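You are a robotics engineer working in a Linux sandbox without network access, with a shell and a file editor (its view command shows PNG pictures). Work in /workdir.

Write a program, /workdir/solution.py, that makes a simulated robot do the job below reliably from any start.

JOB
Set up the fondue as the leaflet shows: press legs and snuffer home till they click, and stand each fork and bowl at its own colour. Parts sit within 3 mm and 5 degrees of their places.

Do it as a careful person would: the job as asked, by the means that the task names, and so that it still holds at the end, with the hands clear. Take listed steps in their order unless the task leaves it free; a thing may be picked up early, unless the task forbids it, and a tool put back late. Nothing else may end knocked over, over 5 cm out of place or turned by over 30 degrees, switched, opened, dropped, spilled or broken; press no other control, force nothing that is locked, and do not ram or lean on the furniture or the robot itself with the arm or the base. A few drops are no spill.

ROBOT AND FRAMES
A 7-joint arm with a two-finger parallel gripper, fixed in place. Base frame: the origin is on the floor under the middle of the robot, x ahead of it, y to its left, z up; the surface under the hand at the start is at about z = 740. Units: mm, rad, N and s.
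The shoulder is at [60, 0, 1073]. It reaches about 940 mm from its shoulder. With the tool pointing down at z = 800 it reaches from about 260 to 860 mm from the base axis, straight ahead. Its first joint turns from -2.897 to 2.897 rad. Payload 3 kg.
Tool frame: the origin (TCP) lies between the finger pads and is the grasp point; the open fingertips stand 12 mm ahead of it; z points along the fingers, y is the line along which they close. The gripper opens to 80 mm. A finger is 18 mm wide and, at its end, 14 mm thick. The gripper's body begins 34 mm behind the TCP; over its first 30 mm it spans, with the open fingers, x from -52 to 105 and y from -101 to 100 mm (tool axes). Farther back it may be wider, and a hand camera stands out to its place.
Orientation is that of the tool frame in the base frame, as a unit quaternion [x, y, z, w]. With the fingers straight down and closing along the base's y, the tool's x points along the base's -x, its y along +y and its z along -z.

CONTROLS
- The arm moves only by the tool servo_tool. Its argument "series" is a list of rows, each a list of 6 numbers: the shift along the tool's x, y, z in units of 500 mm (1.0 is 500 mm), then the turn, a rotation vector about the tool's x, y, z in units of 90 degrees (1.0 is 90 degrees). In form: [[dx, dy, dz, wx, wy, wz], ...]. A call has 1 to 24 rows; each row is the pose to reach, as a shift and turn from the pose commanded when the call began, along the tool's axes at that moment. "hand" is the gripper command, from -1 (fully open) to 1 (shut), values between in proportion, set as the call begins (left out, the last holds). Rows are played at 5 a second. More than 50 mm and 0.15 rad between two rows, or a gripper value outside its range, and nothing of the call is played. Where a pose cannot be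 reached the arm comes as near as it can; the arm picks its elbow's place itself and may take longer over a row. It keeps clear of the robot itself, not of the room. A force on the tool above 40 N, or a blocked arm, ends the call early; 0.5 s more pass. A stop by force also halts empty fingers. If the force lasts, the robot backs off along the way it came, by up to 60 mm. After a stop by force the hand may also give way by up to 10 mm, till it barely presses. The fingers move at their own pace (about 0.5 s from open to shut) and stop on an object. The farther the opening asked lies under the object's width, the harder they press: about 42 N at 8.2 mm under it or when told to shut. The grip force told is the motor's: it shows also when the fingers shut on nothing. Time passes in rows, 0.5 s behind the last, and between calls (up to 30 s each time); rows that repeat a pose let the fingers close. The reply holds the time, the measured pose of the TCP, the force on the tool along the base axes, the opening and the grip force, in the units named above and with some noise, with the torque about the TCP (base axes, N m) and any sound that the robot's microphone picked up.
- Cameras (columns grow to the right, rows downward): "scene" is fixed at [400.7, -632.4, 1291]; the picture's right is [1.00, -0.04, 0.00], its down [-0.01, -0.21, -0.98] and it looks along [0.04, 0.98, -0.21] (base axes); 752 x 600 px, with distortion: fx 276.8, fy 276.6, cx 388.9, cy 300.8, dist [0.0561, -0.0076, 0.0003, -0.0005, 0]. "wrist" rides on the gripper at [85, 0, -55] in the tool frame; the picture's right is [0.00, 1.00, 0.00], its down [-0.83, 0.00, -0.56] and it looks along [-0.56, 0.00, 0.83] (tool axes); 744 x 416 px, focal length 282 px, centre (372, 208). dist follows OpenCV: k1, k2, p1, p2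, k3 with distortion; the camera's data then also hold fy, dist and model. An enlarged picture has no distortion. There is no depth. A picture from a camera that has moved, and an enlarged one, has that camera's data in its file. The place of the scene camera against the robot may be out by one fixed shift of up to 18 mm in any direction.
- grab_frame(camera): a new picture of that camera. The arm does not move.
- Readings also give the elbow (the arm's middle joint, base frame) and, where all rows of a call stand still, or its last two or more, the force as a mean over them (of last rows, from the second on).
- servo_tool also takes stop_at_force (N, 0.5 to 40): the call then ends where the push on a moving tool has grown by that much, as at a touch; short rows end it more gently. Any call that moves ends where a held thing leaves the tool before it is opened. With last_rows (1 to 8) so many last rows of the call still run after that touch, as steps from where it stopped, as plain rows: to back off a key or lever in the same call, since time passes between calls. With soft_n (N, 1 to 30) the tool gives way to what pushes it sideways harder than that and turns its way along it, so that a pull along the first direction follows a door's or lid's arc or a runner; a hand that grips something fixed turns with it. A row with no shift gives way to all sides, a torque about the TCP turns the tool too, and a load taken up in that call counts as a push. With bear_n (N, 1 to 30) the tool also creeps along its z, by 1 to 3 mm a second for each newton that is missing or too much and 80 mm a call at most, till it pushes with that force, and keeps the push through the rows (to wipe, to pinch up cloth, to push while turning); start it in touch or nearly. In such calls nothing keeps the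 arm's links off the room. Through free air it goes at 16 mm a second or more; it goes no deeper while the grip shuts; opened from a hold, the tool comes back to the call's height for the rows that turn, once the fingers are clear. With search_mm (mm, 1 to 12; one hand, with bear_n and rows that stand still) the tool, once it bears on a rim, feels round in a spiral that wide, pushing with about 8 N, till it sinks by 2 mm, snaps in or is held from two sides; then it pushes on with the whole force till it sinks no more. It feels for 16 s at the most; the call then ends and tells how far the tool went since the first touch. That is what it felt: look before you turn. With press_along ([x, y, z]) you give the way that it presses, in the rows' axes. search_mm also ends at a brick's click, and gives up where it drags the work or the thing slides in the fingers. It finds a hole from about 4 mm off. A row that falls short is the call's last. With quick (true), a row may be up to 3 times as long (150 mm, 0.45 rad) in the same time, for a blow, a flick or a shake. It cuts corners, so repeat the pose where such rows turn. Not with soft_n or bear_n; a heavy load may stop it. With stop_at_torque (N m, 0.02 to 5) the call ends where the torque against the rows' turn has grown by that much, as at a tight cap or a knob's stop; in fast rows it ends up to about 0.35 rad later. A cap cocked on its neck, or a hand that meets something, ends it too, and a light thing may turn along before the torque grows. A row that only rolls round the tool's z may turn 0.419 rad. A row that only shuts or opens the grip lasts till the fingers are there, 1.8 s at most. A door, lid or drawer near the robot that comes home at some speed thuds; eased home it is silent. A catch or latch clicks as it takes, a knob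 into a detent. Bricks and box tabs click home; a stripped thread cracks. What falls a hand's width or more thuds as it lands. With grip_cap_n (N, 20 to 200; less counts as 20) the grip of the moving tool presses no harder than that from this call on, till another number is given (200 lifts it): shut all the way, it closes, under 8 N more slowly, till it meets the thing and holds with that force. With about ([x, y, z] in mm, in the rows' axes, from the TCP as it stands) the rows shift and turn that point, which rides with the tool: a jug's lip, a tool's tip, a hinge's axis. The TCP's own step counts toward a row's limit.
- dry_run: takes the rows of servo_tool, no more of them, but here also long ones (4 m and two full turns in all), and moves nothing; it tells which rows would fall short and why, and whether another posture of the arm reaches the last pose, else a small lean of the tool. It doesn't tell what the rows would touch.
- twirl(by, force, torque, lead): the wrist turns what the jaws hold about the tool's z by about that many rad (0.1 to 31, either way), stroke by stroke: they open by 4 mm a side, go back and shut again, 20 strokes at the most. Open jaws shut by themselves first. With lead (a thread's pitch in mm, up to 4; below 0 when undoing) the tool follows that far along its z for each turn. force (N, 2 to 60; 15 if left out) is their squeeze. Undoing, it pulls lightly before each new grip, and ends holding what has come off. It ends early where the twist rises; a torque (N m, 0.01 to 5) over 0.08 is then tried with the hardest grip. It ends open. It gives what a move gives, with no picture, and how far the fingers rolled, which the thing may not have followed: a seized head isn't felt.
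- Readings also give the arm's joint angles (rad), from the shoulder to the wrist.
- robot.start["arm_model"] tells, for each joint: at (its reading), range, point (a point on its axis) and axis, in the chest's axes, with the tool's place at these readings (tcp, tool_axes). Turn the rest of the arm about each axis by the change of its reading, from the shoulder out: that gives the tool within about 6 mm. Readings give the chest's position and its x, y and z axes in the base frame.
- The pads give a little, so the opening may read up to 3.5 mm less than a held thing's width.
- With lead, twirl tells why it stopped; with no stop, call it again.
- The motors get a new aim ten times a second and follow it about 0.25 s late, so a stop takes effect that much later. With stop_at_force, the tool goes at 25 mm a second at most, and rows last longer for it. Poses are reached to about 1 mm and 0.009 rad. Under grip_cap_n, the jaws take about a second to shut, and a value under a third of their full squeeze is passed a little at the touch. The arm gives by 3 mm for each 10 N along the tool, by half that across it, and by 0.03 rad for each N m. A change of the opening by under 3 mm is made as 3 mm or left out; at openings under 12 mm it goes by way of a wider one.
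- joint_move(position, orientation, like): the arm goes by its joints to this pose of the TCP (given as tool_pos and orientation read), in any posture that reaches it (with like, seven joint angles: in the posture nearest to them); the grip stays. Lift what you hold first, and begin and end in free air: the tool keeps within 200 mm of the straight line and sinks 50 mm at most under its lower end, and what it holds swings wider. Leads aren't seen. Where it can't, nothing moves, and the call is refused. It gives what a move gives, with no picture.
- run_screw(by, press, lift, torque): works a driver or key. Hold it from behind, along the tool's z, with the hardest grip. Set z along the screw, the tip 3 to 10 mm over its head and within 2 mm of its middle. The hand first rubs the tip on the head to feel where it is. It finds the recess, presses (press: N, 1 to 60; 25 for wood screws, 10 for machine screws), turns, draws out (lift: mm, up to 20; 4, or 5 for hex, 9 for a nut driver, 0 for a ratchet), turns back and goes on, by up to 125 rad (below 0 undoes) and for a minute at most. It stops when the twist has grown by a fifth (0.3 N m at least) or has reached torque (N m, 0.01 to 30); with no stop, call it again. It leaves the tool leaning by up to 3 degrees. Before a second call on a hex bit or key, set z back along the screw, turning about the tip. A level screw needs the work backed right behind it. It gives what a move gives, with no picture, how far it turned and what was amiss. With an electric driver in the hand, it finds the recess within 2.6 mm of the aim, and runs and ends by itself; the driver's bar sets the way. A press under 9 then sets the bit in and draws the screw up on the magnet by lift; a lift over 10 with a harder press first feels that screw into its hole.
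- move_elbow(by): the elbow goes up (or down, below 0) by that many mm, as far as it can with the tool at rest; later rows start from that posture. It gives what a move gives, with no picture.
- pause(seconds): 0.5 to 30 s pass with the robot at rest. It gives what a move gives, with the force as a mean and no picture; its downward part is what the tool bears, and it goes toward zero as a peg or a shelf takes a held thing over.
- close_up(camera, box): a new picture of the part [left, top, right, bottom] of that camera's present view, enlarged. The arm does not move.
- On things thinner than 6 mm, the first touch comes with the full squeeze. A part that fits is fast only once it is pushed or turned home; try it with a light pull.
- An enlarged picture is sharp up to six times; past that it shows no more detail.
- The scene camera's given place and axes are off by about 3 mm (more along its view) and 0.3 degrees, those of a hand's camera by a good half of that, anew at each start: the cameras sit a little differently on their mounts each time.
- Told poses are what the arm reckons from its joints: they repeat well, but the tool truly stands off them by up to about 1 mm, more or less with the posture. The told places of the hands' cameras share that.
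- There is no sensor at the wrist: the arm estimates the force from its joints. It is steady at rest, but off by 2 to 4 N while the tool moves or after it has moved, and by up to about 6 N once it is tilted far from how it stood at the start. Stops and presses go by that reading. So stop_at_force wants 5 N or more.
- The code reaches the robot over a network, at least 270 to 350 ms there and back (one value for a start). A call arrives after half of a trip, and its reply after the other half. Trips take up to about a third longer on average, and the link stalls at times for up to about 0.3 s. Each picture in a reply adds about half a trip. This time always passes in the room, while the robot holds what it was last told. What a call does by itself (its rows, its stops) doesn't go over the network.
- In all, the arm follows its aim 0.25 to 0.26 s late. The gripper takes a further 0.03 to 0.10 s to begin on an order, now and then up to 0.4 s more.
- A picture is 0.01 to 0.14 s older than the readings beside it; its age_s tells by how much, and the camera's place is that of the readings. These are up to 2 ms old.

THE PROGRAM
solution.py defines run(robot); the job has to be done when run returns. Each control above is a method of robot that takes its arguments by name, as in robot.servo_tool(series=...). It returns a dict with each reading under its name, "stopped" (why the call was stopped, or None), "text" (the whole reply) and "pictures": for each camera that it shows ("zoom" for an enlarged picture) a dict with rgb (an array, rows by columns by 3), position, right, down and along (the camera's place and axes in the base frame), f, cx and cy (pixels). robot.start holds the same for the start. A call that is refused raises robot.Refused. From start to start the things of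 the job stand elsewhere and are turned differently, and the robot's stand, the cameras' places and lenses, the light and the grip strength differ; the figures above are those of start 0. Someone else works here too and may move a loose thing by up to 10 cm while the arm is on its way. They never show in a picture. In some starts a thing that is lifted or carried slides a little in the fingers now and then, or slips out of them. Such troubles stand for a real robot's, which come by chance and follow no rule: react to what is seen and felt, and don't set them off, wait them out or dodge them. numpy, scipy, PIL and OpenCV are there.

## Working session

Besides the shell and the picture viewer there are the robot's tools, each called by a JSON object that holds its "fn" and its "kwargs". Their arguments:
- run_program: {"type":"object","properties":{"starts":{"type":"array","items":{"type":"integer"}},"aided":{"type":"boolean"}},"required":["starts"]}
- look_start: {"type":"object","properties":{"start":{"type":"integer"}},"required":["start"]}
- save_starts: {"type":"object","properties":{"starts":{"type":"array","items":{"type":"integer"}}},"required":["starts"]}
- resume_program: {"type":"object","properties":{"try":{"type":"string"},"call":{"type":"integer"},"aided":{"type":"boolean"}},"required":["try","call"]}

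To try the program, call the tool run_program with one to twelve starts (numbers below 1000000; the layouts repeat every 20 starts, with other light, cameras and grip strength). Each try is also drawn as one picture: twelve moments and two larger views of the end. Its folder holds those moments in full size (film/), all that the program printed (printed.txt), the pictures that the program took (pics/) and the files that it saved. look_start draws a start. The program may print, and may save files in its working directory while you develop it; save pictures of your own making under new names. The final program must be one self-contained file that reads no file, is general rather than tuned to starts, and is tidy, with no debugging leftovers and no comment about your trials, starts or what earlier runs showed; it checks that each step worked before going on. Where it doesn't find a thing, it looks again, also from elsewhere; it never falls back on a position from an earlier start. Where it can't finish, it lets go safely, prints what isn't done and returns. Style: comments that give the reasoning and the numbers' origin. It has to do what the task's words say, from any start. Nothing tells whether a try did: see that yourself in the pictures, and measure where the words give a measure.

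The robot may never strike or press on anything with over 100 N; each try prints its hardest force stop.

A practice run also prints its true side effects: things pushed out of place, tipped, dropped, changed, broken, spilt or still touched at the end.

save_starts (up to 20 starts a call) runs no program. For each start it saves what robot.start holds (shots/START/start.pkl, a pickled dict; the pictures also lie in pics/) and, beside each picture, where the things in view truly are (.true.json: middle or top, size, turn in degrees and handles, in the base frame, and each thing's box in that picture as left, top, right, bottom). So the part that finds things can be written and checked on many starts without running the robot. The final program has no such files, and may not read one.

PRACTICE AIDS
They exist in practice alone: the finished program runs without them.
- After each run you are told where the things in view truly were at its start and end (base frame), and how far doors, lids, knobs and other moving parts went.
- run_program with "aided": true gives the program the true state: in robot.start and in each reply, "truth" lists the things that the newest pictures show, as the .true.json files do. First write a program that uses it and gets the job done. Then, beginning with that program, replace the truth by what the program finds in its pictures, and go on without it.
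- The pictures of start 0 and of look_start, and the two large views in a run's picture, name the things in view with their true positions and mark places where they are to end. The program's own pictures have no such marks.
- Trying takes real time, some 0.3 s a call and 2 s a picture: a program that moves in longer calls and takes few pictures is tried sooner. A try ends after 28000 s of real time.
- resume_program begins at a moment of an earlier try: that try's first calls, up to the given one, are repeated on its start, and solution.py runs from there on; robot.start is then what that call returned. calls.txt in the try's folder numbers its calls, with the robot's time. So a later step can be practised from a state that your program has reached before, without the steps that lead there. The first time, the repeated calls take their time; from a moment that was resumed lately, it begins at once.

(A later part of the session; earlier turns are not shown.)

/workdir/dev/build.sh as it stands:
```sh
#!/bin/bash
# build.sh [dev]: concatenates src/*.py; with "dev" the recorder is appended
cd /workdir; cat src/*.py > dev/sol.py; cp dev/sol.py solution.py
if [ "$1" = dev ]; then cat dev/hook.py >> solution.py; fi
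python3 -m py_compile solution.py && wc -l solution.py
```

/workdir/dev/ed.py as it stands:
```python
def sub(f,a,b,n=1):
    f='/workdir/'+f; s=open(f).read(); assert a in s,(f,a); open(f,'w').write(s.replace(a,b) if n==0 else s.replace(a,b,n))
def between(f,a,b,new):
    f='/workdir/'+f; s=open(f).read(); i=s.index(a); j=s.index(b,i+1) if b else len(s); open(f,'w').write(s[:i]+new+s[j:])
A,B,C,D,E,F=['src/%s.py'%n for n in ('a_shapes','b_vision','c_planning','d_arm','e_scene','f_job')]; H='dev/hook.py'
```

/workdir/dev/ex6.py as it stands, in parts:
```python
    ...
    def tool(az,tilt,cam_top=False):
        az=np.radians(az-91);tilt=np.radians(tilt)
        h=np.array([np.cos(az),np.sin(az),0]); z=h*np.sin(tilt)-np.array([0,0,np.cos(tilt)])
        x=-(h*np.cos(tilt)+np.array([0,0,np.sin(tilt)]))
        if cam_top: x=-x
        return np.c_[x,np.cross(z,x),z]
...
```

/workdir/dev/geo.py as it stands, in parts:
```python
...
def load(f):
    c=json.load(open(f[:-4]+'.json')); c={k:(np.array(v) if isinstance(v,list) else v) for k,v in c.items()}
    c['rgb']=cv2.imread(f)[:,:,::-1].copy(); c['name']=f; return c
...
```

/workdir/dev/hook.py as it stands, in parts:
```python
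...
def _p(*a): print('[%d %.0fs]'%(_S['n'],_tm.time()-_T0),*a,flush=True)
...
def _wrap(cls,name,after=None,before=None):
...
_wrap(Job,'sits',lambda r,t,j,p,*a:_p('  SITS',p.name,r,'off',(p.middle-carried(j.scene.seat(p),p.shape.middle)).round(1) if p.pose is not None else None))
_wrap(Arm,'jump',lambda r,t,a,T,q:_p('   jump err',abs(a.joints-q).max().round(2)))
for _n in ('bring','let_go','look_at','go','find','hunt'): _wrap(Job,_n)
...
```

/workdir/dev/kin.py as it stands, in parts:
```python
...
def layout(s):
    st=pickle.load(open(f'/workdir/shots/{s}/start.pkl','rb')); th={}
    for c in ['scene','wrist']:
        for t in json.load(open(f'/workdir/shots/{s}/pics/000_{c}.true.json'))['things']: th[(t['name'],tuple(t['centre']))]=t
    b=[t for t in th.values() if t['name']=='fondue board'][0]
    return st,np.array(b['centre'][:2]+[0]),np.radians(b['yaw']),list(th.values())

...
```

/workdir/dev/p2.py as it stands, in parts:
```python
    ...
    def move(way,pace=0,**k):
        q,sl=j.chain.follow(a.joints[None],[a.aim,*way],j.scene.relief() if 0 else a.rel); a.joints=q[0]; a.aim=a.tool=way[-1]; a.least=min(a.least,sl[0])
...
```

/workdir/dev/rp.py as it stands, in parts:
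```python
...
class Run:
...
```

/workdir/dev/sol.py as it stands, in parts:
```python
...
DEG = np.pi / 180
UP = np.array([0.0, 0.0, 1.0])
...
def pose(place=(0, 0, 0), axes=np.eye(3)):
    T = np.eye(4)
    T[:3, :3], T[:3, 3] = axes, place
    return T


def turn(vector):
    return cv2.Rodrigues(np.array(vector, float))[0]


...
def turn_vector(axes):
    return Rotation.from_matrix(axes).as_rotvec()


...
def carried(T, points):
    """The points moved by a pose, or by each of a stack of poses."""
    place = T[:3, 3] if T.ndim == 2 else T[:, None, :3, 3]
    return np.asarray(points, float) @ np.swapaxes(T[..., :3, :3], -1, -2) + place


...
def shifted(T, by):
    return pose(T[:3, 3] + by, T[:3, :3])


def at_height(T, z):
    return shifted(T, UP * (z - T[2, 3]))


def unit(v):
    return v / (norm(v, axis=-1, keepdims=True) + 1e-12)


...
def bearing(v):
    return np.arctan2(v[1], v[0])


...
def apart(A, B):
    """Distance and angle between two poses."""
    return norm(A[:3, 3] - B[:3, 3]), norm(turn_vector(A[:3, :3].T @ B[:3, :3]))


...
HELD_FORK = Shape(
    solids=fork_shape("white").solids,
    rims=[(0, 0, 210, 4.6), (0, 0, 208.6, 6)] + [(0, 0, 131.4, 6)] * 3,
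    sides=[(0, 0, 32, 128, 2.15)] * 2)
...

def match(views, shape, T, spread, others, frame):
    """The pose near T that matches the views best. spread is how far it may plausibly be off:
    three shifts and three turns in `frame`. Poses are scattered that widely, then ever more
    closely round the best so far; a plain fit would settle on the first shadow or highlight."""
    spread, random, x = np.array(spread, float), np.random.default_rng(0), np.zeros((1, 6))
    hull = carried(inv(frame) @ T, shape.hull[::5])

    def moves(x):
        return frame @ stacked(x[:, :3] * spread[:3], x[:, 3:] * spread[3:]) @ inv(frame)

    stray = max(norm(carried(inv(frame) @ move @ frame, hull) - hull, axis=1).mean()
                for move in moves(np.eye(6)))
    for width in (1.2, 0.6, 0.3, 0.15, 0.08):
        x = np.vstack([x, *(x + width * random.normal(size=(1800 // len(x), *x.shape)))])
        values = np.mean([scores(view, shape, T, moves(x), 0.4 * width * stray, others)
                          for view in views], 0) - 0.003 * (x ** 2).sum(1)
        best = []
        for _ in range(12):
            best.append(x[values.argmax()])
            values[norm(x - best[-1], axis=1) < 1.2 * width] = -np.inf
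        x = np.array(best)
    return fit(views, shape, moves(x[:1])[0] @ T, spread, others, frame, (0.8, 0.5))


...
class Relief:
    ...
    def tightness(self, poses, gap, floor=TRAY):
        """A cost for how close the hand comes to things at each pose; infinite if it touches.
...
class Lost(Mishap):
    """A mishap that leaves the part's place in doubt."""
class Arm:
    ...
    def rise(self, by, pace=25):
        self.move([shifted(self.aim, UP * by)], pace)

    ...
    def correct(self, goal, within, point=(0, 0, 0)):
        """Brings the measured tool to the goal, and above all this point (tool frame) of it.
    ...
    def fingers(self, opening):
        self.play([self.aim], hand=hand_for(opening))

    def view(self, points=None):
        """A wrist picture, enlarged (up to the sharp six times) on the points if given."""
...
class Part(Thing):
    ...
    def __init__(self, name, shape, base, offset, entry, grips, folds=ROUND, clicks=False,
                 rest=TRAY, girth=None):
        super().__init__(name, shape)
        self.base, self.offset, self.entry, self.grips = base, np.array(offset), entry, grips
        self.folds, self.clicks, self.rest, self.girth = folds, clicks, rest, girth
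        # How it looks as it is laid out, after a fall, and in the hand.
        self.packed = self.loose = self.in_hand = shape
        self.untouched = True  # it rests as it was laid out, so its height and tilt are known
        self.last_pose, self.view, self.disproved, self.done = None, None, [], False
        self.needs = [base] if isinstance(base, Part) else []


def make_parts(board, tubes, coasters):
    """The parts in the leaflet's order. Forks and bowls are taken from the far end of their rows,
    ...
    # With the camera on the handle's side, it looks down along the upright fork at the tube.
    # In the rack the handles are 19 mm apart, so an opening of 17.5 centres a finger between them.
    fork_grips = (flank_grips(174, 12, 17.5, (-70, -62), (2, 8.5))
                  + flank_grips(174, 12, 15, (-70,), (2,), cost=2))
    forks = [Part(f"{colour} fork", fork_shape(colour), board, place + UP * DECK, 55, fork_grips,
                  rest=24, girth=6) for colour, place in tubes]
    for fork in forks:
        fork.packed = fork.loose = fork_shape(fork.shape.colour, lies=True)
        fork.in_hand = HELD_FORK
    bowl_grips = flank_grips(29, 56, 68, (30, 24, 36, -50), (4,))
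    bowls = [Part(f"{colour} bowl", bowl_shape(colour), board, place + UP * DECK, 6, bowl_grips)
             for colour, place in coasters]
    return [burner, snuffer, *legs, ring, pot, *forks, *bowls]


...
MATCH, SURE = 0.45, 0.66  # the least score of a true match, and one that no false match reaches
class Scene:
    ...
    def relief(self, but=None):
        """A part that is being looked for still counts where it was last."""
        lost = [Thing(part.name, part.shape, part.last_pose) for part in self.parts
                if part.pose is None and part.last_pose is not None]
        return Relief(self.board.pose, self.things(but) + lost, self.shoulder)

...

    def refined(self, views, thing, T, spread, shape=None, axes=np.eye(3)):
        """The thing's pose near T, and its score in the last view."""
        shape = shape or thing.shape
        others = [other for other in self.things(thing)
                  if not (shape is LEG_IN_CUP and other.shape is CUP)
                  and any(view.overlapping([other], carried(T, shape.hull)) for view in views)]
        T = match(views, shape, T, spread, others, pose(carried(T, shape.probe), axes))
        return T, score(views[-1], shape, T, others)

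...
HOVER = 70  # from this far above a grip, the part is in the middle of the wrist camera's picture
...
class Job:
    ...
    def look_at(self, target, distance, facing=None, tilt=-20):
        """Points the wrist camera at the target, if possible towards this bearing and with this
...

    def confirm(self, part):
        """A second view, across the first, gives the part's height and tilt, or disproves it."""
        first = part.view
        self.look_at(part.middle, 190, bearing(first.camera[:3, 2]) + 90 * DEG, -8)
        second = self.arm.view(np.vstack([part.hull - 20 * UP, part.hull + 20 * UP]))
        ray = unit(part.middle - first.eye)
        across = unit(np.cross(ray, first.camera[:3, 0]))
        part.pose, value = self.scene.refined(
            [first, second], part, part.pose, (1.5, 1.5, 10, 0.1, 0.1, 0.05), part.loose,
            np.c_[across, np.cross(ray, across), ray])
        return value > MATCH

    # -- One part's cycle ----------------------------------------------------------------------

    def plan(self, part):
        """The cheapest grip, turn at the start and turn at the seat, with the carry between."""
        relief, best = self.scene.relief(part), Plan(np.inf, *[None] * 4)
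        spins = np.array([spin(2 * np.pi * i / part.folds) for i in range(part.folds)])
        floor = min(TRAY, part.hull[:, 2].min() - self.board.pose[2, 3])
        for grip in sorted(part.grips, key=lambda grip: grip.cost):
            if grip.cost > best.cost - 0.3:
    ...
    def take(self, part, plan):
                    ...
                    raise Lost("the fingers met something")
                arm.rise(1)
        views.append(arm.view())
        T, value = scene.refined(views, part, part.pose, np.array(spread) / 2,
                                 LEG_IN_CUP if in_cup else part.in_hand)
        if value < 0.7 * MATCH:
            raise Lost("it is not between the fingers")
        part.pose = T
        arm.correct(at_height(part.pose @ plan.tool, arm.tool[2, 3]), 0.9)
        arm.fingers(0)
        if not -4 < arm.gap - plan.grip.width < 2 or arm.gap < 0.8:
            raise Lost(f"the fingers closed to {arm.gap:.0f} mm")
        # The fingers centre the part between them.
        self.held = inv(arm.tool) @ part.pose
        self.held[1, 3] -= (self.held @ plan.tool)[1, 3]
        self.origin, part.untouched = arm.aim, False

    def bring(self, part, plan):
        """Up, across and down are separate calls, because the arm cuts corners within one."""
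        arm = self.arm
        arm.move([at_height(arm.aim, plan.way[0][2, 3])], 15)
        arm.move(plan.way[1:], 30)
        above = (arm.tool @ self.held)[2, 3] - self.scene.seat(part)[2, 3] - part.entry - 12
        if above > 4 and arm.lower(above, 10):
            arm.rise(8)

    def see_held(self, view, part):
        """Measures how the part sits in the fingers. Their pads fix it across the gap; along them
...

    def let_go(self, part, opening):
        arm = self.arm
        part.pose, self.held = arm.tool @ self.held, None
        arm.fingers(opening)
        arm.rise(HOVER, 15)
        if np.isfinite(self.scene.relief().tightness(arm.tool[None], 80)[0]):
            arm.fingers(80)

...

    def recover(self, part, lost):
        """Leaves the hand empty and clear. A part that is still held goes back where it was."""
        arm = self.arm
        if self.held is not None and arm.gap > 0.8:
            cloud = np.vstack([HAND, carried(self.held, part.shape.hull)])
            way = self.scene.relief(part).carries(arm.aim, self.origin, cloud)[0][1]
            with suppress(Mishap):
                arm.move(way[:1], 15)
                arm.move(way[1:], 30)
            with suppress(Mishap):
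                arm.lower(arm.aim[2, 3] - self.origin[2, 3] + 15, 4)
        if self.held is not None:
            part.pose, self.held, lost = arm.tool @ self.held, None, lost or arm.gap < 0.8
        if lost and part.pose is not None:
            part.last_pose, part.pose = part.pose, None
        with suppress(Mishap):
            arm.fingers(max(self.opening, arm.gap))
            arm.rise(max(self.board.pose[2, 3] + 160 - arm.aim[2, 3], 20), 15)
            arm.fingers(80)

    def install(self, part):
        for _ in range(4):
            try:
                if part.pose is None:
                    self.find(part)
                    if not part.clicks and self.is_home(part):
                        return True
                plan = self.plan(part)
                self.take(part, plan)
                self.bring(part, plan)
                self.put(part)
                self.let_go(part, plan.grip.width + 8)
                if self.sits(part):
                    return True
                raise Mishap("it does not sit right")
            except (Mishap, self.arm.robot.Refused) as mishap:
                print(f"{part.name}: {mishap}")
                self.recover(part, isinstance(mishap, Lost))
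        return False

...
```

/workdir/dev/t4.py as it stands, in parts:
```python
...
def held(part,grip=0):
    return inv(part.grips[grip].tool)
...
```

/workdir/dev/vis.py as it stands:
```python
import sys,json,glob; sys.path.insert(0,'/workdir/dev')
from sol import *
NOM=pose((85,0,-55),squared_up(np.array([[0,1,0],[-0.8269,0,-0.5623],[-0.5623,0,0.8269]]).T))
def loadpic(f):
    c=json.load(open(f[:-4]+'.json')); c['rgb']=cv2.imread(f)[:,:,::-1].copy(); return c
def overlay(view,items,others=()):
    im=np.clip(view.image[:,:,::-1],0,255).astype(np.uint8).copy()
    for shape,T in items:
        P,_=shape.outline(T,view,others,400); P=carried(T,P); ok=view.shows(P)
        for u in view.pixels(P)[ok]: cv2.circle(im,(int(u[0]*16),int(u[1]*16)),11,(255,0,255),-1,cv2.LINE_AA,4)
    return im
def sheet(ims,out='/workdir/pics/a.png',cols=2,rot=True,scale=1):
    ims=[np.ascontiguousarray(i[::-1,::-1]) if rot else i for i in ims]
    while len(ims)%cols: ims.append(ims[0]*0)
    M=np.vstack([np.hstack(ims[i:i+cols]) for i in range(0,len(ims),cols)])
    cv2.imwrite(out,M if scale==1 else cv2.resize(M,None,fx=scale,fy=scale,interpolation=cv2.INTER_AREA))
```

```bash
cd /workdir/dev; ./x <<'EOF'
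from rp import *
r=Run(18)
for n in (24,25,26,27,29):
    k,kw,d=r.log[n]
    print(n,k,{a:b for a,b in d.items() if a not in('pictures','text','truth')})
    for name,p in d.get('pictures',{}).items(): print('   ',name,{a:b for a,b in p.items() if a!='rgb'})
print(r.log[26][2]['text'])
EOF
```

```text
24 servo_tool {'stopped': None, 't': 438.5, 'tool_pos': [587.1, 303.2, 937.7], 'orientation': [0.105, 0.807, 0.076, -0.577], 'wrist_force': [1.0, -0.6, 0.1], 'moment': [-0.33, -0.2, -0.11], 'finger_gap': 10.4, 'grasp_force': 38.2, 'joint angles': [0.538, 1.243, -0.641, 0.73, 1.189, 2.44, 0.572], 'elbow': [361.1, 122.0, 1111.9], "joints allow a turn about the tool's z of": [1.396, -4.189], 'chest position': [0.1, -0.0, 1073.0], 'chest axes': [[1.0, 0.0, 0.0], [0.0, 1.0, 0.0], [0.0, 0.0, 1.0]]}
25 servo_tool {'stopped': "stopped in row 7: the force on the tool changed by as much as was asked; the commanded pose now lies on the row's line, as far along as the tool got", 't': 440.8, 'tool_pos': [586.8, 303.9, 934.2], 'orientation': [0.106, 0.807, 0.075, -0.576], 'wrist_force': [0.9, -1.3, 0.3], 'moment': [-0.41, -0.2, -0.11], 'finger_gap': 10.4, 'grasp_force': 37.6, 'joint angles': [0.536, 1.248, -0.637, 0.726, 1.187, 2.435, 0.574], 'elbow': [360.9, 122.0, 1110.0], "joints allow a turn about the tool's z of": [1.396, -4.189], 'chest position': [0.1, -0.0, 1073.0], 'chest axes': [[1.0, 0.0, 0.0], [0.0, 1.0, 0.0], [0.0, 0.0, 1.0]], 'stopped in row 7': "the force on the tool changed by as much as was asked; the commanded pose now lies on the row's line, as far along as the tool got"}
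26 servo_tool {'stopped': None, 't': 441.9, 'tool_pos': [587.7, 303.4, 934.7], 'orientation': [0.105, 0.807, 0.075, -0.576], 'wrist_force': [0.5, 0.3, -0.3], 'moment': [-0.42, -0.16, -0.01], 'finger_gap': 10.4, 'grasp_force': 37.8, 'joint angles': [0.529, 1.251, -0.634, 0.716, 1.189, 2.438, 0.579], 'elbow': [362.0, 120.1, 1108.9], "joints allow a turn about the tool's z of": [1.396, -4.189], 'chest position': [0.1, -0.0, 1073.0], 'chest axes': [[1.0, 0.0, 0.0], [0.0, 1.0, 0.0], [0.0, 0.0, 1.0]]}
27 close_up {'stopped': None, '2.77 times; it has an f, cx and cy of its own': ''}
    zoom {'position': array([ 611.8,  296.9, 1032.8]), 'right': array([ 0.26,  0.97, -0.  ]), 'down': array([ 0.77, -0.21, -0.6 ]), 'along': array([-0.58,  0.15, -0.8 ]), 'f': 779.3, 'cx': 362.3, 'cy': -90.7, 'age_s': 0.043}
29 grab_frame {'stopped': None, 'taken': ''}
    wrist {'position': array([ 612. ,  298.1, 1033.1]), 'right': array([0.26, 0.97, 0.  ]), 'down': array([ 0.77, -0.21, -0.6 ]), 'along': array([-0.58,  0.15, -0.8 ]), 'f': 281.8, 'cx': 372.0, 'cy': 208.0, 'age_s': 0.033}
t: 441.9
tool_pos: [587.7, 303.4, 934.7]
orientation: [0.105, 0.807, 0.075, -0.576]
wrist_force: [0.5, 0.3, -0.3]
moment: [-0.42, -0.16, -0.01]
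finger_gap: 10.4
grasp_force: 37.8
joint angles: [0.529, 1.251, -0.634, 0.716, 1.189, 2.438, 0.579]
elbow: [362.0, 120.1, 1108.9]
joints allow a turn about the tool's z of: [1.396, -4.189]
chest position: [0.1, -0.0, 1073.0]
chest axes: [[1.0, 0.0, 0.0], [0.0, 1.0, 0.0], [0.0, 0.0, 1.0]]
```

```bash
cd /workdir/dev; ./x <<'EOF'
from rp import *
r=Run(18)
for n in (27,29,31):
    for name,p in r.log[n][2].get('pictures',{}).items(): print(n,[p[k].tolist() for k in ('position','right','down','along')])
# how do small corrections behave: commanded change vs achieved (orientation), for runs 17, 18
for R in (17,18):
  r=Run(R); prev=None
  for n,(k,kw,d) in enumerate(r.log):
    if 'tool_pos' not in d: continue
    T=pose(d['tool_pos'],Rotation.from_quat(d['orientation']).as_matrix())
    if k=='servo_tool' and len(kw['series'])==1 and 'hand' not in kw and prev is not None and d['finger_gap']<12 and T[2,3]<945 and R==18:
        row=np.array(kw['series'][0]); D=inv(prev)@T
        print(n,'cmd',(row[:3]*500).round(1),(row[3:]*90).round(2),'got',D[:3,3].round(1),(turn_vector(D[:3,:3])/DEG).round(2),'dq',((np.array(d['joint angles'])-q)*1000).round())
    prev=T; q=np.array(d['joint angles'])
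EOF
```

```text
27 [[611.8, 296.9, 1032.8], [0.2571, 0.9664, -0.0002], [0.7731, -0.2059, -0.5999], [-0.5798, 0.1542, -0.8]]
29 [[612.0, 298.1, 1033.1], [0.2571, 0.9664, 0.0002], [0.7733, -0.2056, -0.5998], [-0.5796, 0.1543, -0.8002]]
21 cmd [-1.   0.   1.7] [-0.14 -0.41 -0.25] got [-0.8  0.4  1.8] [-0.12 -0.56 -0.14] dq [ 19. -16. -13.  35. -14. -12. -26.]
22 cmd [-0.2 -0.4 -0.1] [-0.03  0.14 -0.12] got [-0.1 -0.5  0. ] [-0.03  0.02 -0.16] dq [ 2. -1.  0.  5. -1.  0. -7.]
23 cmd [-0.1  0.1 -0.1] [0.   0.12 0.04] got [-0.3 -0.4 -0.2] [-0.01  0.11 -0.15] dq [ 0.  0.  0.  2.  0.  0. -2.]
24 cmd [0.2 0.5 0.1] [0.02 0.01 0.19] got [0. 0. 0.] [0. 0. 0.] dq [0. 0. 0. 0. 0. 0. 0.]
26 cmd [ 1.1  0.  -0.4] [ 0.  0. -0.] got [ 0.1 -0.3 -1.1] [ 0.07  0.01 -0.09] dq [ -7.   3.   3. -10.   2.   3.   5.]
48 cmd [-1.1 -0.4  0.5] [-0.05 -0.06 -0.21] got [-1.1 -1.1  0.9] [-0.13 -0.03 -0.09] dq [-6.  5.  2. -3.  0.  0. -2.]
51 cmd [ 1.1 -0.  -0.4] [-0.  0.  0.] got [ 1.1  0.3 -0.5] [ 0. -0. -0.] dq [ 0. -2. -2.  2.  0.  0. -2.]
71 cmd [-0.8 -0.3  0.1] [ 0.01  0.11 -0.18] got [-0.2  0.1  0.2] [-0.  0.  0.] dq [0. 2. 0. 0. 0. 0. 0.]
72 cmd [-0.5 -0.5 -0.1] [ 0.01  0.11 -0.18] got [-1.3 -0.6 -0.3] [-0.06  0.36 -0.36] dq [-2.  7.  4. -9.  2.  7. -3.]
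73 cmd [0.7 0.2 0.1] [ 0.07 -0.25  0.18] got [ 1.8  0.4 -0.4] [ 0.06 -0.36  0.36] dq [ 0. -9. -2.  7. -2. -7.  3.]
74 cmd [-1.  -0.2  0.5] [ 0.01  0.11 -0.18] got [-1.8 -0.8  1.3] [-0.06  0.36 -0.36] dq [-4.  9.  2. -7.  0.  5. -3.]
76 cmd [ 1.1  0.  -0.4] [-0.  0.  0.] got [ 0.6 -0.4 -0.2] [0. 0. 0.] dq [ 0. -2.  0.  0.  0.  0.  0.]
97 cmd [-1.3 -0.6 -0.2] [ 0.03  0.15 -0.02] got [-1.2 -0.7 -0.7] [-0.07 -0.17  0.01] dq [-2.  3.  1. -5.  2.  0. -2.]
98 cmd [-0.1  0.1  0.5] [ 0.1   0.32 -0.03] got [-0.3  0.2 -0. ] [0.25 0.44 0.18] dq [ 2.  4. -1.  0. -4.  2.  5.]
99 cmd [ 0.3 -0.1  0.5] [-0.15 -0.12 -0.21] got [ 0.8 -0.2  1.4] [-0.23 -0.15 -0.04] dq [-2. -2.  0.  2.  0. -2. -2.]
100 cmd [-0.5  0.1 -0.8] [ 0.08  0.04 -0.17] got [-0.6 -0.1 -1.8] [-0.1   0.14 -0.64] dq [  0.   2.   3.  -7.   2.   7. -10.]
102 cmd [ 1.1  0.  -0.4] [-0. -0. -0.] got [ 1.   0.  -0.3] [-0.  0. -0.] dq [ 0. -2.  0.  2.  0.  0. -2.]
123 cmd [-0.4 -1.5  0. ] [ 0.04 -0.04 -0.3 ] got [-0.8 -1.6  0.2] [ 0.04 -0.19 -0.44] dq [ -7.   5.   3. -10.   4.   2.  -9.]
124 cmd [ 0.4  0.1 -0.2] [-0.    0.16  0.14] got [ 1.1  0.2 -0.8] [ 0.  0. -0.] dq [ 2. -3.  0.  0. -2.  0. -1.]
125 cmd [-0.7 -0.   0.6] [-0.    0.16  0.14] got [-1.1  0.5  0.9] [0.18 0.2  0.4 ] dq [ 2.  0. -1.  7. -2. -4. 10.]
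126 cmd [ 0.4 -0.6 -0.3] [-0.18 -0.05 -0.26] got [ 0.7 -1.4 -0.4] [-0.24  0.34 -0.32] dq [ -4.   9.   0. -14.  -2.  11. -10.]
129 cmd [ 1.1 -0.  -0.4] [-0. -0.  0.] got [ 0.5 -0.1 -0.7] [-0.13 -0.03 -0.09] dq [ 0.  2.  0. -3.  0.  5. -4.]
149 cmd [-1.1  0.7 -0.7] [0.14 0.33 0.29] got [-1.1  0.1 -0.4] [-0.01  0.37  0.21] dq [ 2.  5.  0. -2. -2.  4.  8.]
150 cmd [ 0.   0.6 -0.3] [ 0.15 -0.04  0.07] got [-0.2  0.5 -0.8] [ 0.  0. -0.] dq [ 2. -2.  0.  2.  0.  2.  0.]
151 cmd [0.2 0.1 0.5] [ 0.15 -0.04  0.07] got [0.2 0.9 0.4] [ 0.65 -0.13  0.28] dq [  3. -10.  -4.  14. -10. -12.  11.]
152 cmd [ 0.1 -0.8  0.1] [-0.49  0.1  -0.2 ] got [ 0.1 -1.7  0.3] [-0.46  0.21 -0.28] dq [ -7.  12.   4. -16.  10.  10. -11.]
154 cmd [ 1.1 -0.  -0.4] [-0. -0. -0.] got [ 0.9  0.3 -0.4] [ 0.15 -0.01 -0.03] dq [ 0. -2. -2.  0.  0.  0.  0.]
```

```bash
cd /workdir/dev; cp -r ../src /tmp/src_v018; ./x <<'EOF'
from ed import *
# --- scene
sub(E,'''        self.needs = [base] if isinstance(base, Part) else []
''','''        self.needs = [base] if isinstance(base, Part) else []
        # How it may be off on its seat (see fit), and the point about which it turns there.
        self.play, self.pivot, self.topples = (2, 2, 0.7, 0.02, 0.02, 0.03), shape.probe, False
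''')
sub(E,'''        fork.in_hand = HELD_FORK
''','''        fork.in_hand = HELD_FORK
        fork.play, fork.pivot, fork.topples = (1, 1, 0.3, 0.06, 0.06, 0.01), UP * 27, True
''')
sub(E,'''    def refined(self, views, thing, T, spread, shape=None, axes=np.eye(3)):
        """The thing's pose near T, and its score in the last view."""
        shape = shape or thing.shape
''','''    def refined(self, views, thing, T, spread, shape=None, frame=None):
        """The thing's pose near T, and its score in the last view."""
        shape = shape or thing.shape
        frame = pose(carried(T, shape.probe)) if frame is None else frame
''')
sub(E,'others, pose(carried(T, shape.probe), axes))','others, frame)')
# --- job
between(F,'    def confirm(self, part):','    # -- One part','''    def confirm(self, part):
        """A second view, across the first, gives the part's height and tilt, or disproves it."""
        first = part.view
        self.look_at(part.middle, 190, bearing(first.camera[:3, 2]) + 90 * DEG, -8)
        second = self.arm.view(np.vstack([part.hull - 20 * UP, part.hull + 20 * UP]))
        ray = unit(part.middle - first.eye)
        across = unit(np.cross(ray, first.camera[:3, 0]))
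        T, value = self.scene.refined(
            [first, second], part, part.pose, (1.5, 1.5, 10, 0.1, 0.1, 0.05), part.loose,
            pose(carried(part.pose, part.shape.probe), np.c_[across, np.cross(ray, across), ray]))
        if value > MATCH:
            part.pose = T
        return value > MATCH

''')
between(F,'''        arm.correct(at_height(part.pose @ plan.tool, arm.tool[2, 3]), 0.9)''','    def bring','''        arm.correct(at_height(part.pose @ plan.tool, arm.tool[2, 3]), 0.9)
        self.pinch(part, plan)

    def pinch(self, part, plan):
        arm = self.arm
        arm.fingers(0)
        if not -4 < arm.gap - plan.grip.width < 2 or arm.gap < 0.8:
            raise Lost(f"the fingers closed to {arm.gap:.0f} mm")
        # The fingers centre the part between them.
        self.held = inv(arm.tool) @ part.pose
        self.held[1, 3] -= (self.held @ plan.tool)[1, 3]
        self.origin, part.untouched = arm.aim, False

''')
between(F,'    def let_go(self','    def recover','''    def plumb(self, part, goal):
        """Brings a held fork to the goal in its tube. The joints stick and then jump by some 0.3
        degrees, so the aim is nudged, by less than the error, until the picture agrees."""
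        arm = self.arm

        def close_enough():
            off = inv(goal) @ arm.tool @ self.held
            along, across = off[:3, 2] @ goal[:3, :3].T @ arm.tool[:3, 1:3][:, ::-1]  - goal[:3, 2] @ arm.tool[:3, 1:3][:, ::-1]
            return (abs(along) < 0.1 * DEG and abs(across) < 0.4 * DEG
                    and norm(off[:2, 3]) < 1.6 and abs(off[2, 3]) < 0.7)

        for _ in range(4):
            for _ in range(8):
                off = inv(arm.tool) @ goal @ inv(self.held)
                nudge = pose(0.65 * off[:3, 3], turn(0.65 * turn_vector(off[:3, :3])))
                arm.move([arm.aim @ nudge], 4)
                if close_enough():
                    break
            self.see_held(arm.view(part.hull), part)
            if close_enough():
                return

    def balance(self, part, plan):
        """A fork stays on its two points if it is let go within 0.3 degrees of plumb (1.3 along
        the line through them). Else it topples onto its tube's rim and leans by 6 degrees, more
        than the task allows; it is then pinched again and aimed a little against its fall."""
        arm, trim = self.arm, np.zeros(3)
        part.pose = arm.tool @ self.held
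        # The floor has just been felt, with the pads and the arm giving by about 1 mm.
        seat = at_height(self.scene.seat(part, part.pose), part.pose[2, 3] + 1.5)
        for tries_left in range(5, -1, -1):
            self.plumb(part, pose(seat[:3, 3], turn(trim) @ seat[:3, :3]))
            self.let_go(part, plan.grip.width + 4)
            arm.fingers(plan.grip.width + 8)
            if not self.seen_at_seat(part, [arm.view()]) or self.is_home(part) or not tries_left:
                return
            trim -= 0.08 * DEG * unit(np.cross(UP, part.pose[:3, 2]))
            arm.move([shifted(part.pose @ plan.tool, UP * 1.5)], 5)
            self.pinch(part, plan)

    def let_go(self, part, opening):
        part.pose, self.held = self.arm.tool @ self.held, None
        self.arm.fingers(opening)

    def withdraw(self):
        self.arm.rise(HOVER, 15)
        if np.isfinite(self.scene.relief().tightness(self.arm.tool[None], 80)[0]):
            self.arm.fingers(80)

    def is_home(self, part):
        """Within the task's 3 mm and 5 degrees, less what a measurement may be off."""
        middle = pose(part.shape.middle)
        distance, angle = apart(part.pose @ middle, self.scene.seat(part, part.pose) @ middle)
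        return distance < 2.7 and angle < 4.5 * DEG

    def seen_at_seat(self, part, views):
        """Whether the views show the part on its seat, well or askew. If so, notes its pose."""
        seat = self.scene.seat(part, part.pose)
        T, value = self.scene.refined(views, part, seat, part.play,
                                      frame=pose(carried(seat, part.pivot)))
        part.pose, part.view = T if value > MATCH else seat, views[-1]
        return value > MATCH

    def sits(self, part):
        """Checks the part at its seat; where one view leaves doubt, a second one decides."""
        first = self.arm.view()
        if self.seen_at_seat(part, [first]) and self.is_home(part):
            return True
        self.look_at(part.middle, 190, bearing(first.camera[:3, 2]) + 90 * DEG, -8)
        if not self.seen_at_seat(part, [first, self.arm.view(part.hull)]):
            raise Lost("it is not at its seat")
        return self.is_home(part)

''')
sub(F,'''            along, across = off[:3, 2] @ goal[:3, :3].T @ arm.tool[:3, 1:3][:, ::-1]  - goal[:3, 2] @ arm.tool[:3, 1:3][:, ::-1]
''','''            _, across, along = arm.tool[:3, :3].T @ (goal[:3, :3] @ (off[:3, 2] - UP))
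''')
sub(F,'''                self.let_go(part, plan.grip.width + 8)
''','''                if part.topples:
                    self.balance(part, plan)
                else:
                    self.let_go(part, plan.grip.width + 8)
                self.withdraw()
''')
sub(H,'''_wrap(Arm,'jump',''','''def _pl(r,t,j,p,goal):
    T=j.arm.tool@j.held; _p('  plumb %.0fs tip'%t,(T[:3,3]-j.scene.seat(p)[:3,3]).round(1),'across/along',((j.arm.tool[:3,:3].T@(T[:3,2]-UP))[1:]/DEG).round(2))
_wrap(Job,'plumb',_pl)
_wrap(Job,'seen_at_seat',lambda r,t,j,p,v:_p('  at seat',r,'off',(p.middle-carried(j.scene.seat(p),p.shape.middle)).round(1),'across/along',((j.arm.tool[:3,:3].T@(p.pose[:3,2]-UP))[1:]/DEG).round(2)))
_wrap(Arm,'jump',''')
EOF
./build.sh; (FROM=14 timeout 550 python3 p2.py 13 9 0 8 10 11 6 4 15 16 2>&1 | cut -c1-140)
```

```text
1583 solution.py
== layout 13 [453.  50.]
green bowl no grip takes it to its seat
yellow bowl no grip takes it to its seat
red bowl     3.2s cost 6.9 grip 0.5 pick  -83/ 30 place   30/ 30 z 811 n 17 slack -1.00 jumps 1 tight [0.] [0.6]
== layout 9 [510.  50.]
green bowl   3.9s cost 7.1 grip 0.5 pick   52/ 30 place  142/ 30 z 956 n 2 slack 0.18 jumps 1 tight [0.] [0.6]
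yellow bowl  2.7s cost 6.0 grip 0.5 pick  120/ 30 place   68/ 30 z 821 n 17 slack 0.17 jumps 0 tight [2.] [0.6]
red bowl     3.3s cost 5.5 grip 0.5 pick  150/ 30 place   30/ 30 z 811 n 17 slack -1.00 jumps 0 tight [0.] [0.6]
== layout 0 [382. 315.]
green bowl   1.9s cost 8.1 grip 0.5 pick   52/ 30 place  142/ 30 z 1011 n 2 slack -1.00 jumps 1 tight [0.] [0.6]
yellow bowl no grip takes it to its seat
red bowl     3.5s cost 9.8 grip 0.8 pick   68/ 24 place   45/ 24 z 811 n 2 slack 0.12 jumps 1 tight [0.] [5.]
== layout 8 [502. 361.]
green bowl   2.2s cost 5.1 grip 0.5 pick   52/ 30 place  105/ 30 z 1011 n 17 slack 0.43 jumps 0 tight [0.] [0.6]
yellow bowl  4.8s cost 8.0 grip 0.5 pick    8/ 30 place   68/ 30 z 956 n 2 slack 0.08 jumps 1 tight [0.] [0.6]
red bowl     4.4s cost 6.5 grip 0.5 pick  142/ 30 place   30/ 30 z 811 n 2 slack -1.00 jumps 1 tight [0.] [0.6]
== layout 10 [387. 532.]
green bowl   2.2s cost 5.3 grip 0.5 pick   52/ 30 place  142/ 30 z 1011 n 17 slack 0.41 jumps 0 tight [0.] [0.6]
yellow bowl  1.7s cost 3.3 grip 0.5 pick   52/ 30 place   68/ 30 z 821 n 17 slack 0.39 jumps 1 tight [0.] [0.6]
red bowl     0.7s cost 1.9 grip 0.5 pick   82/ 30 place   30/ 30 z 811 n 2 slack 0.38 jumps 0 tight [0.] [0.6]
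== layout 11 [502. 361.]
green bowl   2.5s cost 5.4 grip 0.5 pick   52/ 30 place  142/ 30 z 956 n 2 slack 0.38 jumps 1 tight [0.] [0.6]
yellow bowl  2.5s cost 5.8 grip 0.5 pick  120/ 30 place   68/ 30 z 821 n 17 slack 0.19 jumps 0 tight [2.] [0.6]
red bowl     6.3s cost 8.4 grip 0.8 pick  158/ 24 place   45/ 24 z 811 n 17 slack 0.12 jumps 0 tight [0.] [5.]
== layout 6 [467. 467.]
green bowl   3.1s cost 5.4 grip 0.5 pick   52/ 30 place  142/ 30 z 1011 n 17 slack 0.44 jumps 0 tight [0.] [0.6]
yellow bowl  2.5s cost 4.5 grip 0.5 pick   52/ 30 place   68/ 30 z 821 n 17 slack 0.24 jumps 1 tight [0.] [0.6]
red bowl     1.0s cost 1.8 grip 0.5 pick   68/ 30 place   30/ 30 z 811 n 2 slack 0.42 jumps 0 tight [0.] [0.6]
== layout 4 [431. 502.]
green bowl   2.7s cost 4.5 grip 0.5 pick   52/ 30 place  142/ 30 z 956 n 2 slack 0.32 jumps 0 tight [0.] [0.6]
yellow bowl  1.1s cost 3.6 grip 0.5 pick   52/ 30 place   68/ 30 z 821 n 17 slack 0.31 jumps 1 tight [0.] [0.6]
red bowl     0.7s cost 1.8 grip 0.5 pick   75/ 30 place   30/ 30 z 811 n 2 slack 0.43 jumps 0 tight [0.] [0.6]
== layout 15 [425. 355.]
green bowl   2.2s cost 6.5 grip 0.5 pick   52/ 30 place  142/ 30 z 1011 n 2 slack 0.31 jumps 1 tight [0.] [0.6]
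yellow bowl  6.5s cost 11.6 grip 0.8 pick  128/ 24 place   82/ 24 z 821 n 17 slack 0.21 jumps 1 tight [2.] [5.]
red bowl     5.5s cost 8.1 grip 0.8 pick   75/ 24 place   38/ 24 z 811 n 2 slack 0.32 jumps 1 tight [0.] [5.]
== layout 16 [431. 502.]
green bowl   2.7s cost 4.7 grip 0.5 pick   52/ 30 place  142/ 30 z 956 n 2 slack 0.30 jumps 0 tight [0.] [0.6]
yellow bowl  1.7s cost 3.7 grip 0.5 pick   52/ 30 place   68/ 30 z 821 n 17 slack 0.31 jumps 1 tight [0.] [0.6]
red bowl     1.0s cost 1.8 grip 0.5 pick   75/ 30 place   30/ 30 z 811 n 2 slack 0.41 jumps 0 tight [0.] [0.6]
```

```bash
cd /workdir; grep -vE '   (see|cand) ' runs/016_start3/printed.txt | grep -A14 -E 'PLAN (green|yellow|red) bowl' | cut -c1-190 | head -60; python3 - <<'EOF'
import json,glob
f=sorted(glob.glob('/workdir/shots/13/pics/*.true.json'))
print(f)
for t in (lambda d: d['things'] if isinstance(d,dict) else d)(json.load(open(f[0]))): print({k:v for k,v in t.items() if k!='box'})
EOF
```

```text
[781 2853s] PLAN green bowl (-216.3 75.8 4.5 lean 0.1 yaw 1) 3.4s cost 5.48 grip 0.50 pick (-218.7 72.6 33.5 lean 149.9 yaw -127) end (71.3 -83.6 270.8 lean 150.0 yaw -38) n 17
[791 2869s]   took gap 55.1 held [0.3 0.  0.7]
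[796 2893s]    held green bowl v796 shift [-1.8 -0.2  0.7] turn [-0.2  0.2 -0. ] score 0.75 (67.6 -83.8 38.1 lean 0.6 yaw 90)
[798 2897s]    held green bowl v798 shift [ 0.  0. -0.] turn [ 0.2 -0.   0.1] score 0.80 (69.5 -81.5 35.4 lean 0.4 yaw 90)
[798 2897s]   aligned off [ 0.  -0.5 15.4] lean 0.4
[799 2902s]     servo_tool STOP stopped in row 10: the force on the tool changed by as much as was asked; t [] z 790.2 gap 55.1
[799 2902s]   put off [-0.6  0.5  0.6]
[803 2907s]   SITS green bowl True off [ 0.1 -1.4 -0.3]
[803 2911s] PLAN yellow bowl (-212.9 -24.7 4.6 lean 0.0 yaw 0) 3.6s cost 7.08 grip 0.50 pick (-210.9 -28.1 33.6 lean 150.0 yaw -60) end (-1.5 -109.7 81.1 lean 150.0 yaw -112) n 17
[805 2916s]    jump err 0.04
[809 2923s]     servo_tool STOP stopped in row 4: the force on the tool changed by as much as was asked; th [] z 795.2 gap 68.0
[809 2923s] MISHAP in take the fingers met something
yellow bowl: the fingers met something
[816 2940s] PLAN yellow bowl (-260.6 -60.1 3.8 lean 0.3 yaw -1) 3.0s cost 4.63 grip 0.50 pick (-256.7 -61.0 32.8 lean 150.1 yaw -16) end (-1.5 -109.7 81.2 lean 150.0 yaw -112) n 17
[818 2946s]    jump err 0.06
[820 2949s]    jump err 0.0
[829 2960s]   took gap 55.1 held [ 0.  0. -0.]
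[833 2969s]    held yellow bowl v833 shift [-2.8 -0.2  1.1] turn [-0.2 -0.1 -0. ] score 0.89 (2.3 -102.5 38.2 lean 0.2 yaw -97)
[836 2974s]    held yellow bowl v836 shift [ 0. -0. -0.] turn [-0.  -0.  -0.1] score 0.85 (-0.1 -105.9 35.6 lean 0.3 yaw -97)
[836 2974s]   aligned off [-0.2  0.5 16.4] lean 0.3
[837 2978s]     servo_tool STOP stopped in row 10: the force on the tool changed by as much as was asked; t [] z 788.7 gap 55.1
[837 2978s]   put off [0.6 0.1 0.3]
[841 2983s]   SITS yellow bowl True off [-0.7 -0.7 -0.4]
[841 2985s] PLAN red bowl (-209.6 -124.3 4.4 lean 0.0 yaw -2) 2.1s cost 3.05 grip 0.50 pick (-213.1 -126.2 33.4 lean 150.0 yaw -152) end (-71.6 -83.2 71.0 lean 150.0 yaw -150) n 2
[842 2987s]    REFUSED joint_move it found no way there; nothing moved {'position': [228.74, 386.58, 1120.0], 'like': [0.19, -0.83, 1.0, 2.43, 0.18, 1.12, 1.27]} from [ 2.009  0.374 -1.084  
[842 2987s] MISHAP in go the arm finds no posture for it
red bowl: the arm finds no posture for it
[845 2992s] PLAN red bowl (-209.6 -124.3 4.4 lean 0.0 yaw -2) 2.5s cost 3.06 grip 0.50 pick (-213.1 -126.2 33.4 lean 150.0 yaw -152) end (-71.6 -83.2 71.0 lean 150.0 yaw -150) n 2
[846 2993s]    REFUSED joint_move it found no way there; nothing moved {'position': [228.74, 386.58, 1120.0], 'like': [0.19, -0.83, 1.0, 2.43, 0.18, 1.12, 1.27]} from [ 2.183  0.213 -1.278  
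[846 2994s] MISHAP in go the arm finds no posture for it
red bowl: the arm finds no posture for it
[849 2999s] PLAN red bowl (-209.6 -124.3 4.4 lean 0.0 yaw -2) 3.3s cost 3.07 grip 0.50 pick (-213.1 -126.2 33.4 lean 150.0 yaw -152) end (-71.6 -83.2 71.0 lean 150.0 yaw -150) n 2
[850 3001s]    REFUSED joint_move it found no way there; nothing moved {'position': [228.74, 386.58, 1120.0], 'like': [0.19, -0.83, 1.0, 2.43, 0.18, 1.12, 1.27]} from [ 2.375  0.148 -1.475  
[850 3002s] MISHAP in go the arm finds no posture for it
red bowl: the arm finds no posture for it
[853 3007s] PLAN red bowl (-209.6 -124.3 4.4 lean 0.0 yaw -2) 3.4s cost 3.10 grip 0.50 pick (-213.1 -126.2 33.4 lean 150.0 yaw -152) end (-71.6 -83.2 71.0 lean 150.0 yaw -150) n 2
[854 3009s]    REFUSED joint_move it found no way there; nothing moved {'position': [228.74, 386.58, 1120.0], 'like': [0.19, -0.83, 1.0, 2.43, 0.18, 1.12, 1.27]} from [ 2.714  0.105 -1.833  
[854 3010s] MISHAP in go the arm finds no posture for it
red bowl: the arm finds no posture for it
[857 3012s] END cpu 1012
['/workdir/shots/13/pics/000_scene.true.json', '/workdir/shots/13/pics/000_wrist.true.json']
{'name': 'fondue board', 'centre': [453.0, 50.0, 777.0], 'size': [280.0, 280.0, 75.0], 'yaw': -91.0, 'tilt': 0, 'foot_top_z': [740.0, 815.0]}
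{'name': 'fondue burner', 'centre': [325.0, -345.0, 761.0], 'size': [56.0, 56.0, 35.0], 'yaw': -90.0, 'tilt': 0, 'foot_top_z': [744.0, 779.0]}
{'name': 'pot ring', 'centre': [360.0, -203.0, 756.0], 'size': [146.0, 146.0, 9.0], 'yaw': -90.0, 'tilt': 0, 'foot_top_z': [752.0, 761.0]}
{'name': 'fondue pot', 'centre': [528.0, -210.0, 781.0], 'size': [176.0, 130.0, 75.0], 'yaw': -90.0, 'tilt': 0, 'foot_top_z': [744.0, 819.0]}
{'name': 'fondue fork', 'centre': [421.0, 478.0, 764.0], 'size': [12.0, 12.0, 210.0], 'yaw': -89.0, 'tilt': 90, 'foot_top_z': [758.0, 770.0]}
{'name': 'fondue fork', 'centre': [422.0, 447.0, 764.0], 'size': [12.0, 12.0, 210.0], 'yaw': -89.0, 'tilt': 90, 'foot_top_z': [758.0, 770.0]}
{'name': 'fondue fork', 'centre': [422.0, 416.0, 764.0], 'size': [12.0, 12.0, 210.0], 'yaw': -89.0, 'tilt': 90, 'foot_top_z': [758.0, 770.0]}
{'name': 'fondue fork', 'centre': [423.0, 385.0, 764.0], 'size': [12.0, 12.0, 210.0], 'yaw': -89.0, 'tilt': 90, 'foot_top_z': [758.0, 770.0]}
{'name': 'fondue fork', 'centre': [423.0, 354.0, 764.0], 'size': [12.0, 12.0, 210.0], 'yaw': -89.0, 'tilt': 90, 'foot_top_z': [758.0, 770.0]}
{'name': 'fondue fork', 'centre': [423.0, 323.0, 764.0], 'size': [12.0, 12.0, 210.0], 'yaw': -89.0, 'tilt': 90, 'foot_top_z': [758.0, 770.0]}
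{'name': 'sauce bowl', 'centre': [324.0, 261.0, 762.0], 'size': [56.0, 56.0, 36.0], 'yaw': -89.0, 'tilt': 0, 'foot_top_z': [744.0, 780.0]}
{'name': 'sauce bowl', 'centre': [424.0, 262.0, 762.0], 'size': [56.0, 56.0, 36.0], 'yaw': -89.0, 'tilt': 0, 'foot_top_z': [744.0, 780.0]}
{'name': 'sauce bowl', 'centre': [524.0, 263.0, 762.0], 'size': [56.0, 56.0, 36.0], 'yaw': -89.0, 'tilt': 0, 'foot_top_z': [744.0, 780.0]}
{'name': 'burner snuffer', 'centre': [415.0, -345.0, 757.0], 'size': [56.0, 56.0, 27.0], 'yaw': -90.0, 'tilt': 0, 'foot_top_z': [744.0, 771.0]}
{'name': 'stove leg', 'centre': [500.0, -323.0, 786.0], 'size': [13.0, 13.0, 84.0], 'yaw': -90.0, 'tilt': 0, 'foot_top_z': [744.0, 828.0]}
{'name': 'stove leg', 'centre': [500.0, -367.0, 786.0], 'size': [13.0, 13.0, 84.0], 'yaw': -90.0, 'tilt': 0, 'foot_top_z': [744.0, 828.0]}
```

```bash
cd /workdir; grep -A9 -E '^\[803 ' runs/016_start3/printed.txt | grep -v cand | cut -c1-190 | tail -12; cd dev; ./x <<'EOF'
from p2 import *
import numpy as np
for s in range(20):
    st,b,yaw,th=layout(s); print(s,b[:2].round(),'r %.0f'%norm(b[:2]-(60,0)),'bear %.0f'%(bearing(b-(60,0,0))/DEG),'y-axis %.0f'%(yaw/DEG+90),'base z',st['chest position'][2])
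EOF
```

```text
[803 2907s]    see green bowl v803 (69.1 -82.0 19.7 lean 0.3 yaw 90) score 0.73 moved [ 0.1 -1.3 -0.3]
[803 2907s]   SITS green bowl True off [ 0.1 -1.4 -0.3]
[803 2911s] PLAN yellow bowl (-212.9 -24.7 4.6 lean 0.0 yaw 0) 3.6s cost 7.08 grip 0.50 pick (-210.9 -28.1 33.6 lean 150.0 yaw -60) end (-1.5 -109.7 81.1 lean 150.0 yaw -112) n 17
[805 2916s]    jump err 0.04
[807 2919s]    see yellow bowl v807 (-212.1 -24.4 3.6 lean 0.2 yaw -0) score 0.92 moved [ 0.8 -0.4 -1. ]
[809 2923s]     servo_tool STOP stopped in row 4: the force on the tool changed by as much as was asked; th [] z 795.2 gap 68.0
[809 2923s] MISHAP in take the fingers met something
yellow bowl: the fingers met something
[816 2937s]    see yellow bowl v816 (-260.6 -60.1 3.8 lean 0.3 yaw -1) score 0.93 moved [-0.  -0.3 -0.2]
[816 2940s] PLAN yellow bowl (-260.6 -60.1 3.8 lean 0.3 yaw -1) 3.0s cost 4.63 grip 0.50 pick (-256.7 -61.0 32.8 lean 150.1 yaw -16) end (-1.5 -109.7 81.2 lean 150.0 yaw -112) n 17
[818 2946s]    jump err 0.06
0 [382. 315.] r 450 bear 44 y-axis 44 base z 1073.1
1 [361. 431.] r 526 bear 55 y-axis 45 base z 1073.1
2 [426. 429.] r 564 bear 50 y-axis 45 base z 1073.0
3 [467. 325.] r 521 bear 39 y-axis 45 base z 1073.0
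4 [431. 502.] r 624 bear 54 y-axis 45 base z 1073.1
5 [361. 502.] r 585 bear 59 y-axis 45 base z 1073.1
6 [467. 467.] r 619 bear 49 y-axis 45 base z 1073.0
7 [361. 502.] r 585 bear 59 y-axis 45 base z 1073.1
8 [502. 361.] r 571 bear 39 y-axis 45 base z 1073.1
9 [510.  50.] r 453 bear 6 y-axis 0 base z 1072.9
10 [387. 532.] r 624 bear 58 y-axis 45 base z 1072.9
11 [502. 361.] r 571 bear 39 y-axis 45 base z 1073.1
12 [431. 431.] r 569 bear 49 y-axis 45 base z 1073.1
13 [453.  50.] r 396 bear 7 y-axis -1 base z 1072.8
14 [501.  50.] r 444 bear 6 y-axis 1 base z 1073.0
15 [425. 355.] r 509 bear 44 y-axis 46 base z 1072.9
16 [431. 502.] r 624 bear 54 y-axis 45 base z 1073.0
17 [434. 359.] r 518 bear 44 y-axis 45 base z 1072.8
18 [396. 396.] r 519 bear 50 y-axis 45 base z 1073.1
19 [566.  99.] r 516 bear 11 y-axis 1 base z 1073.0
```

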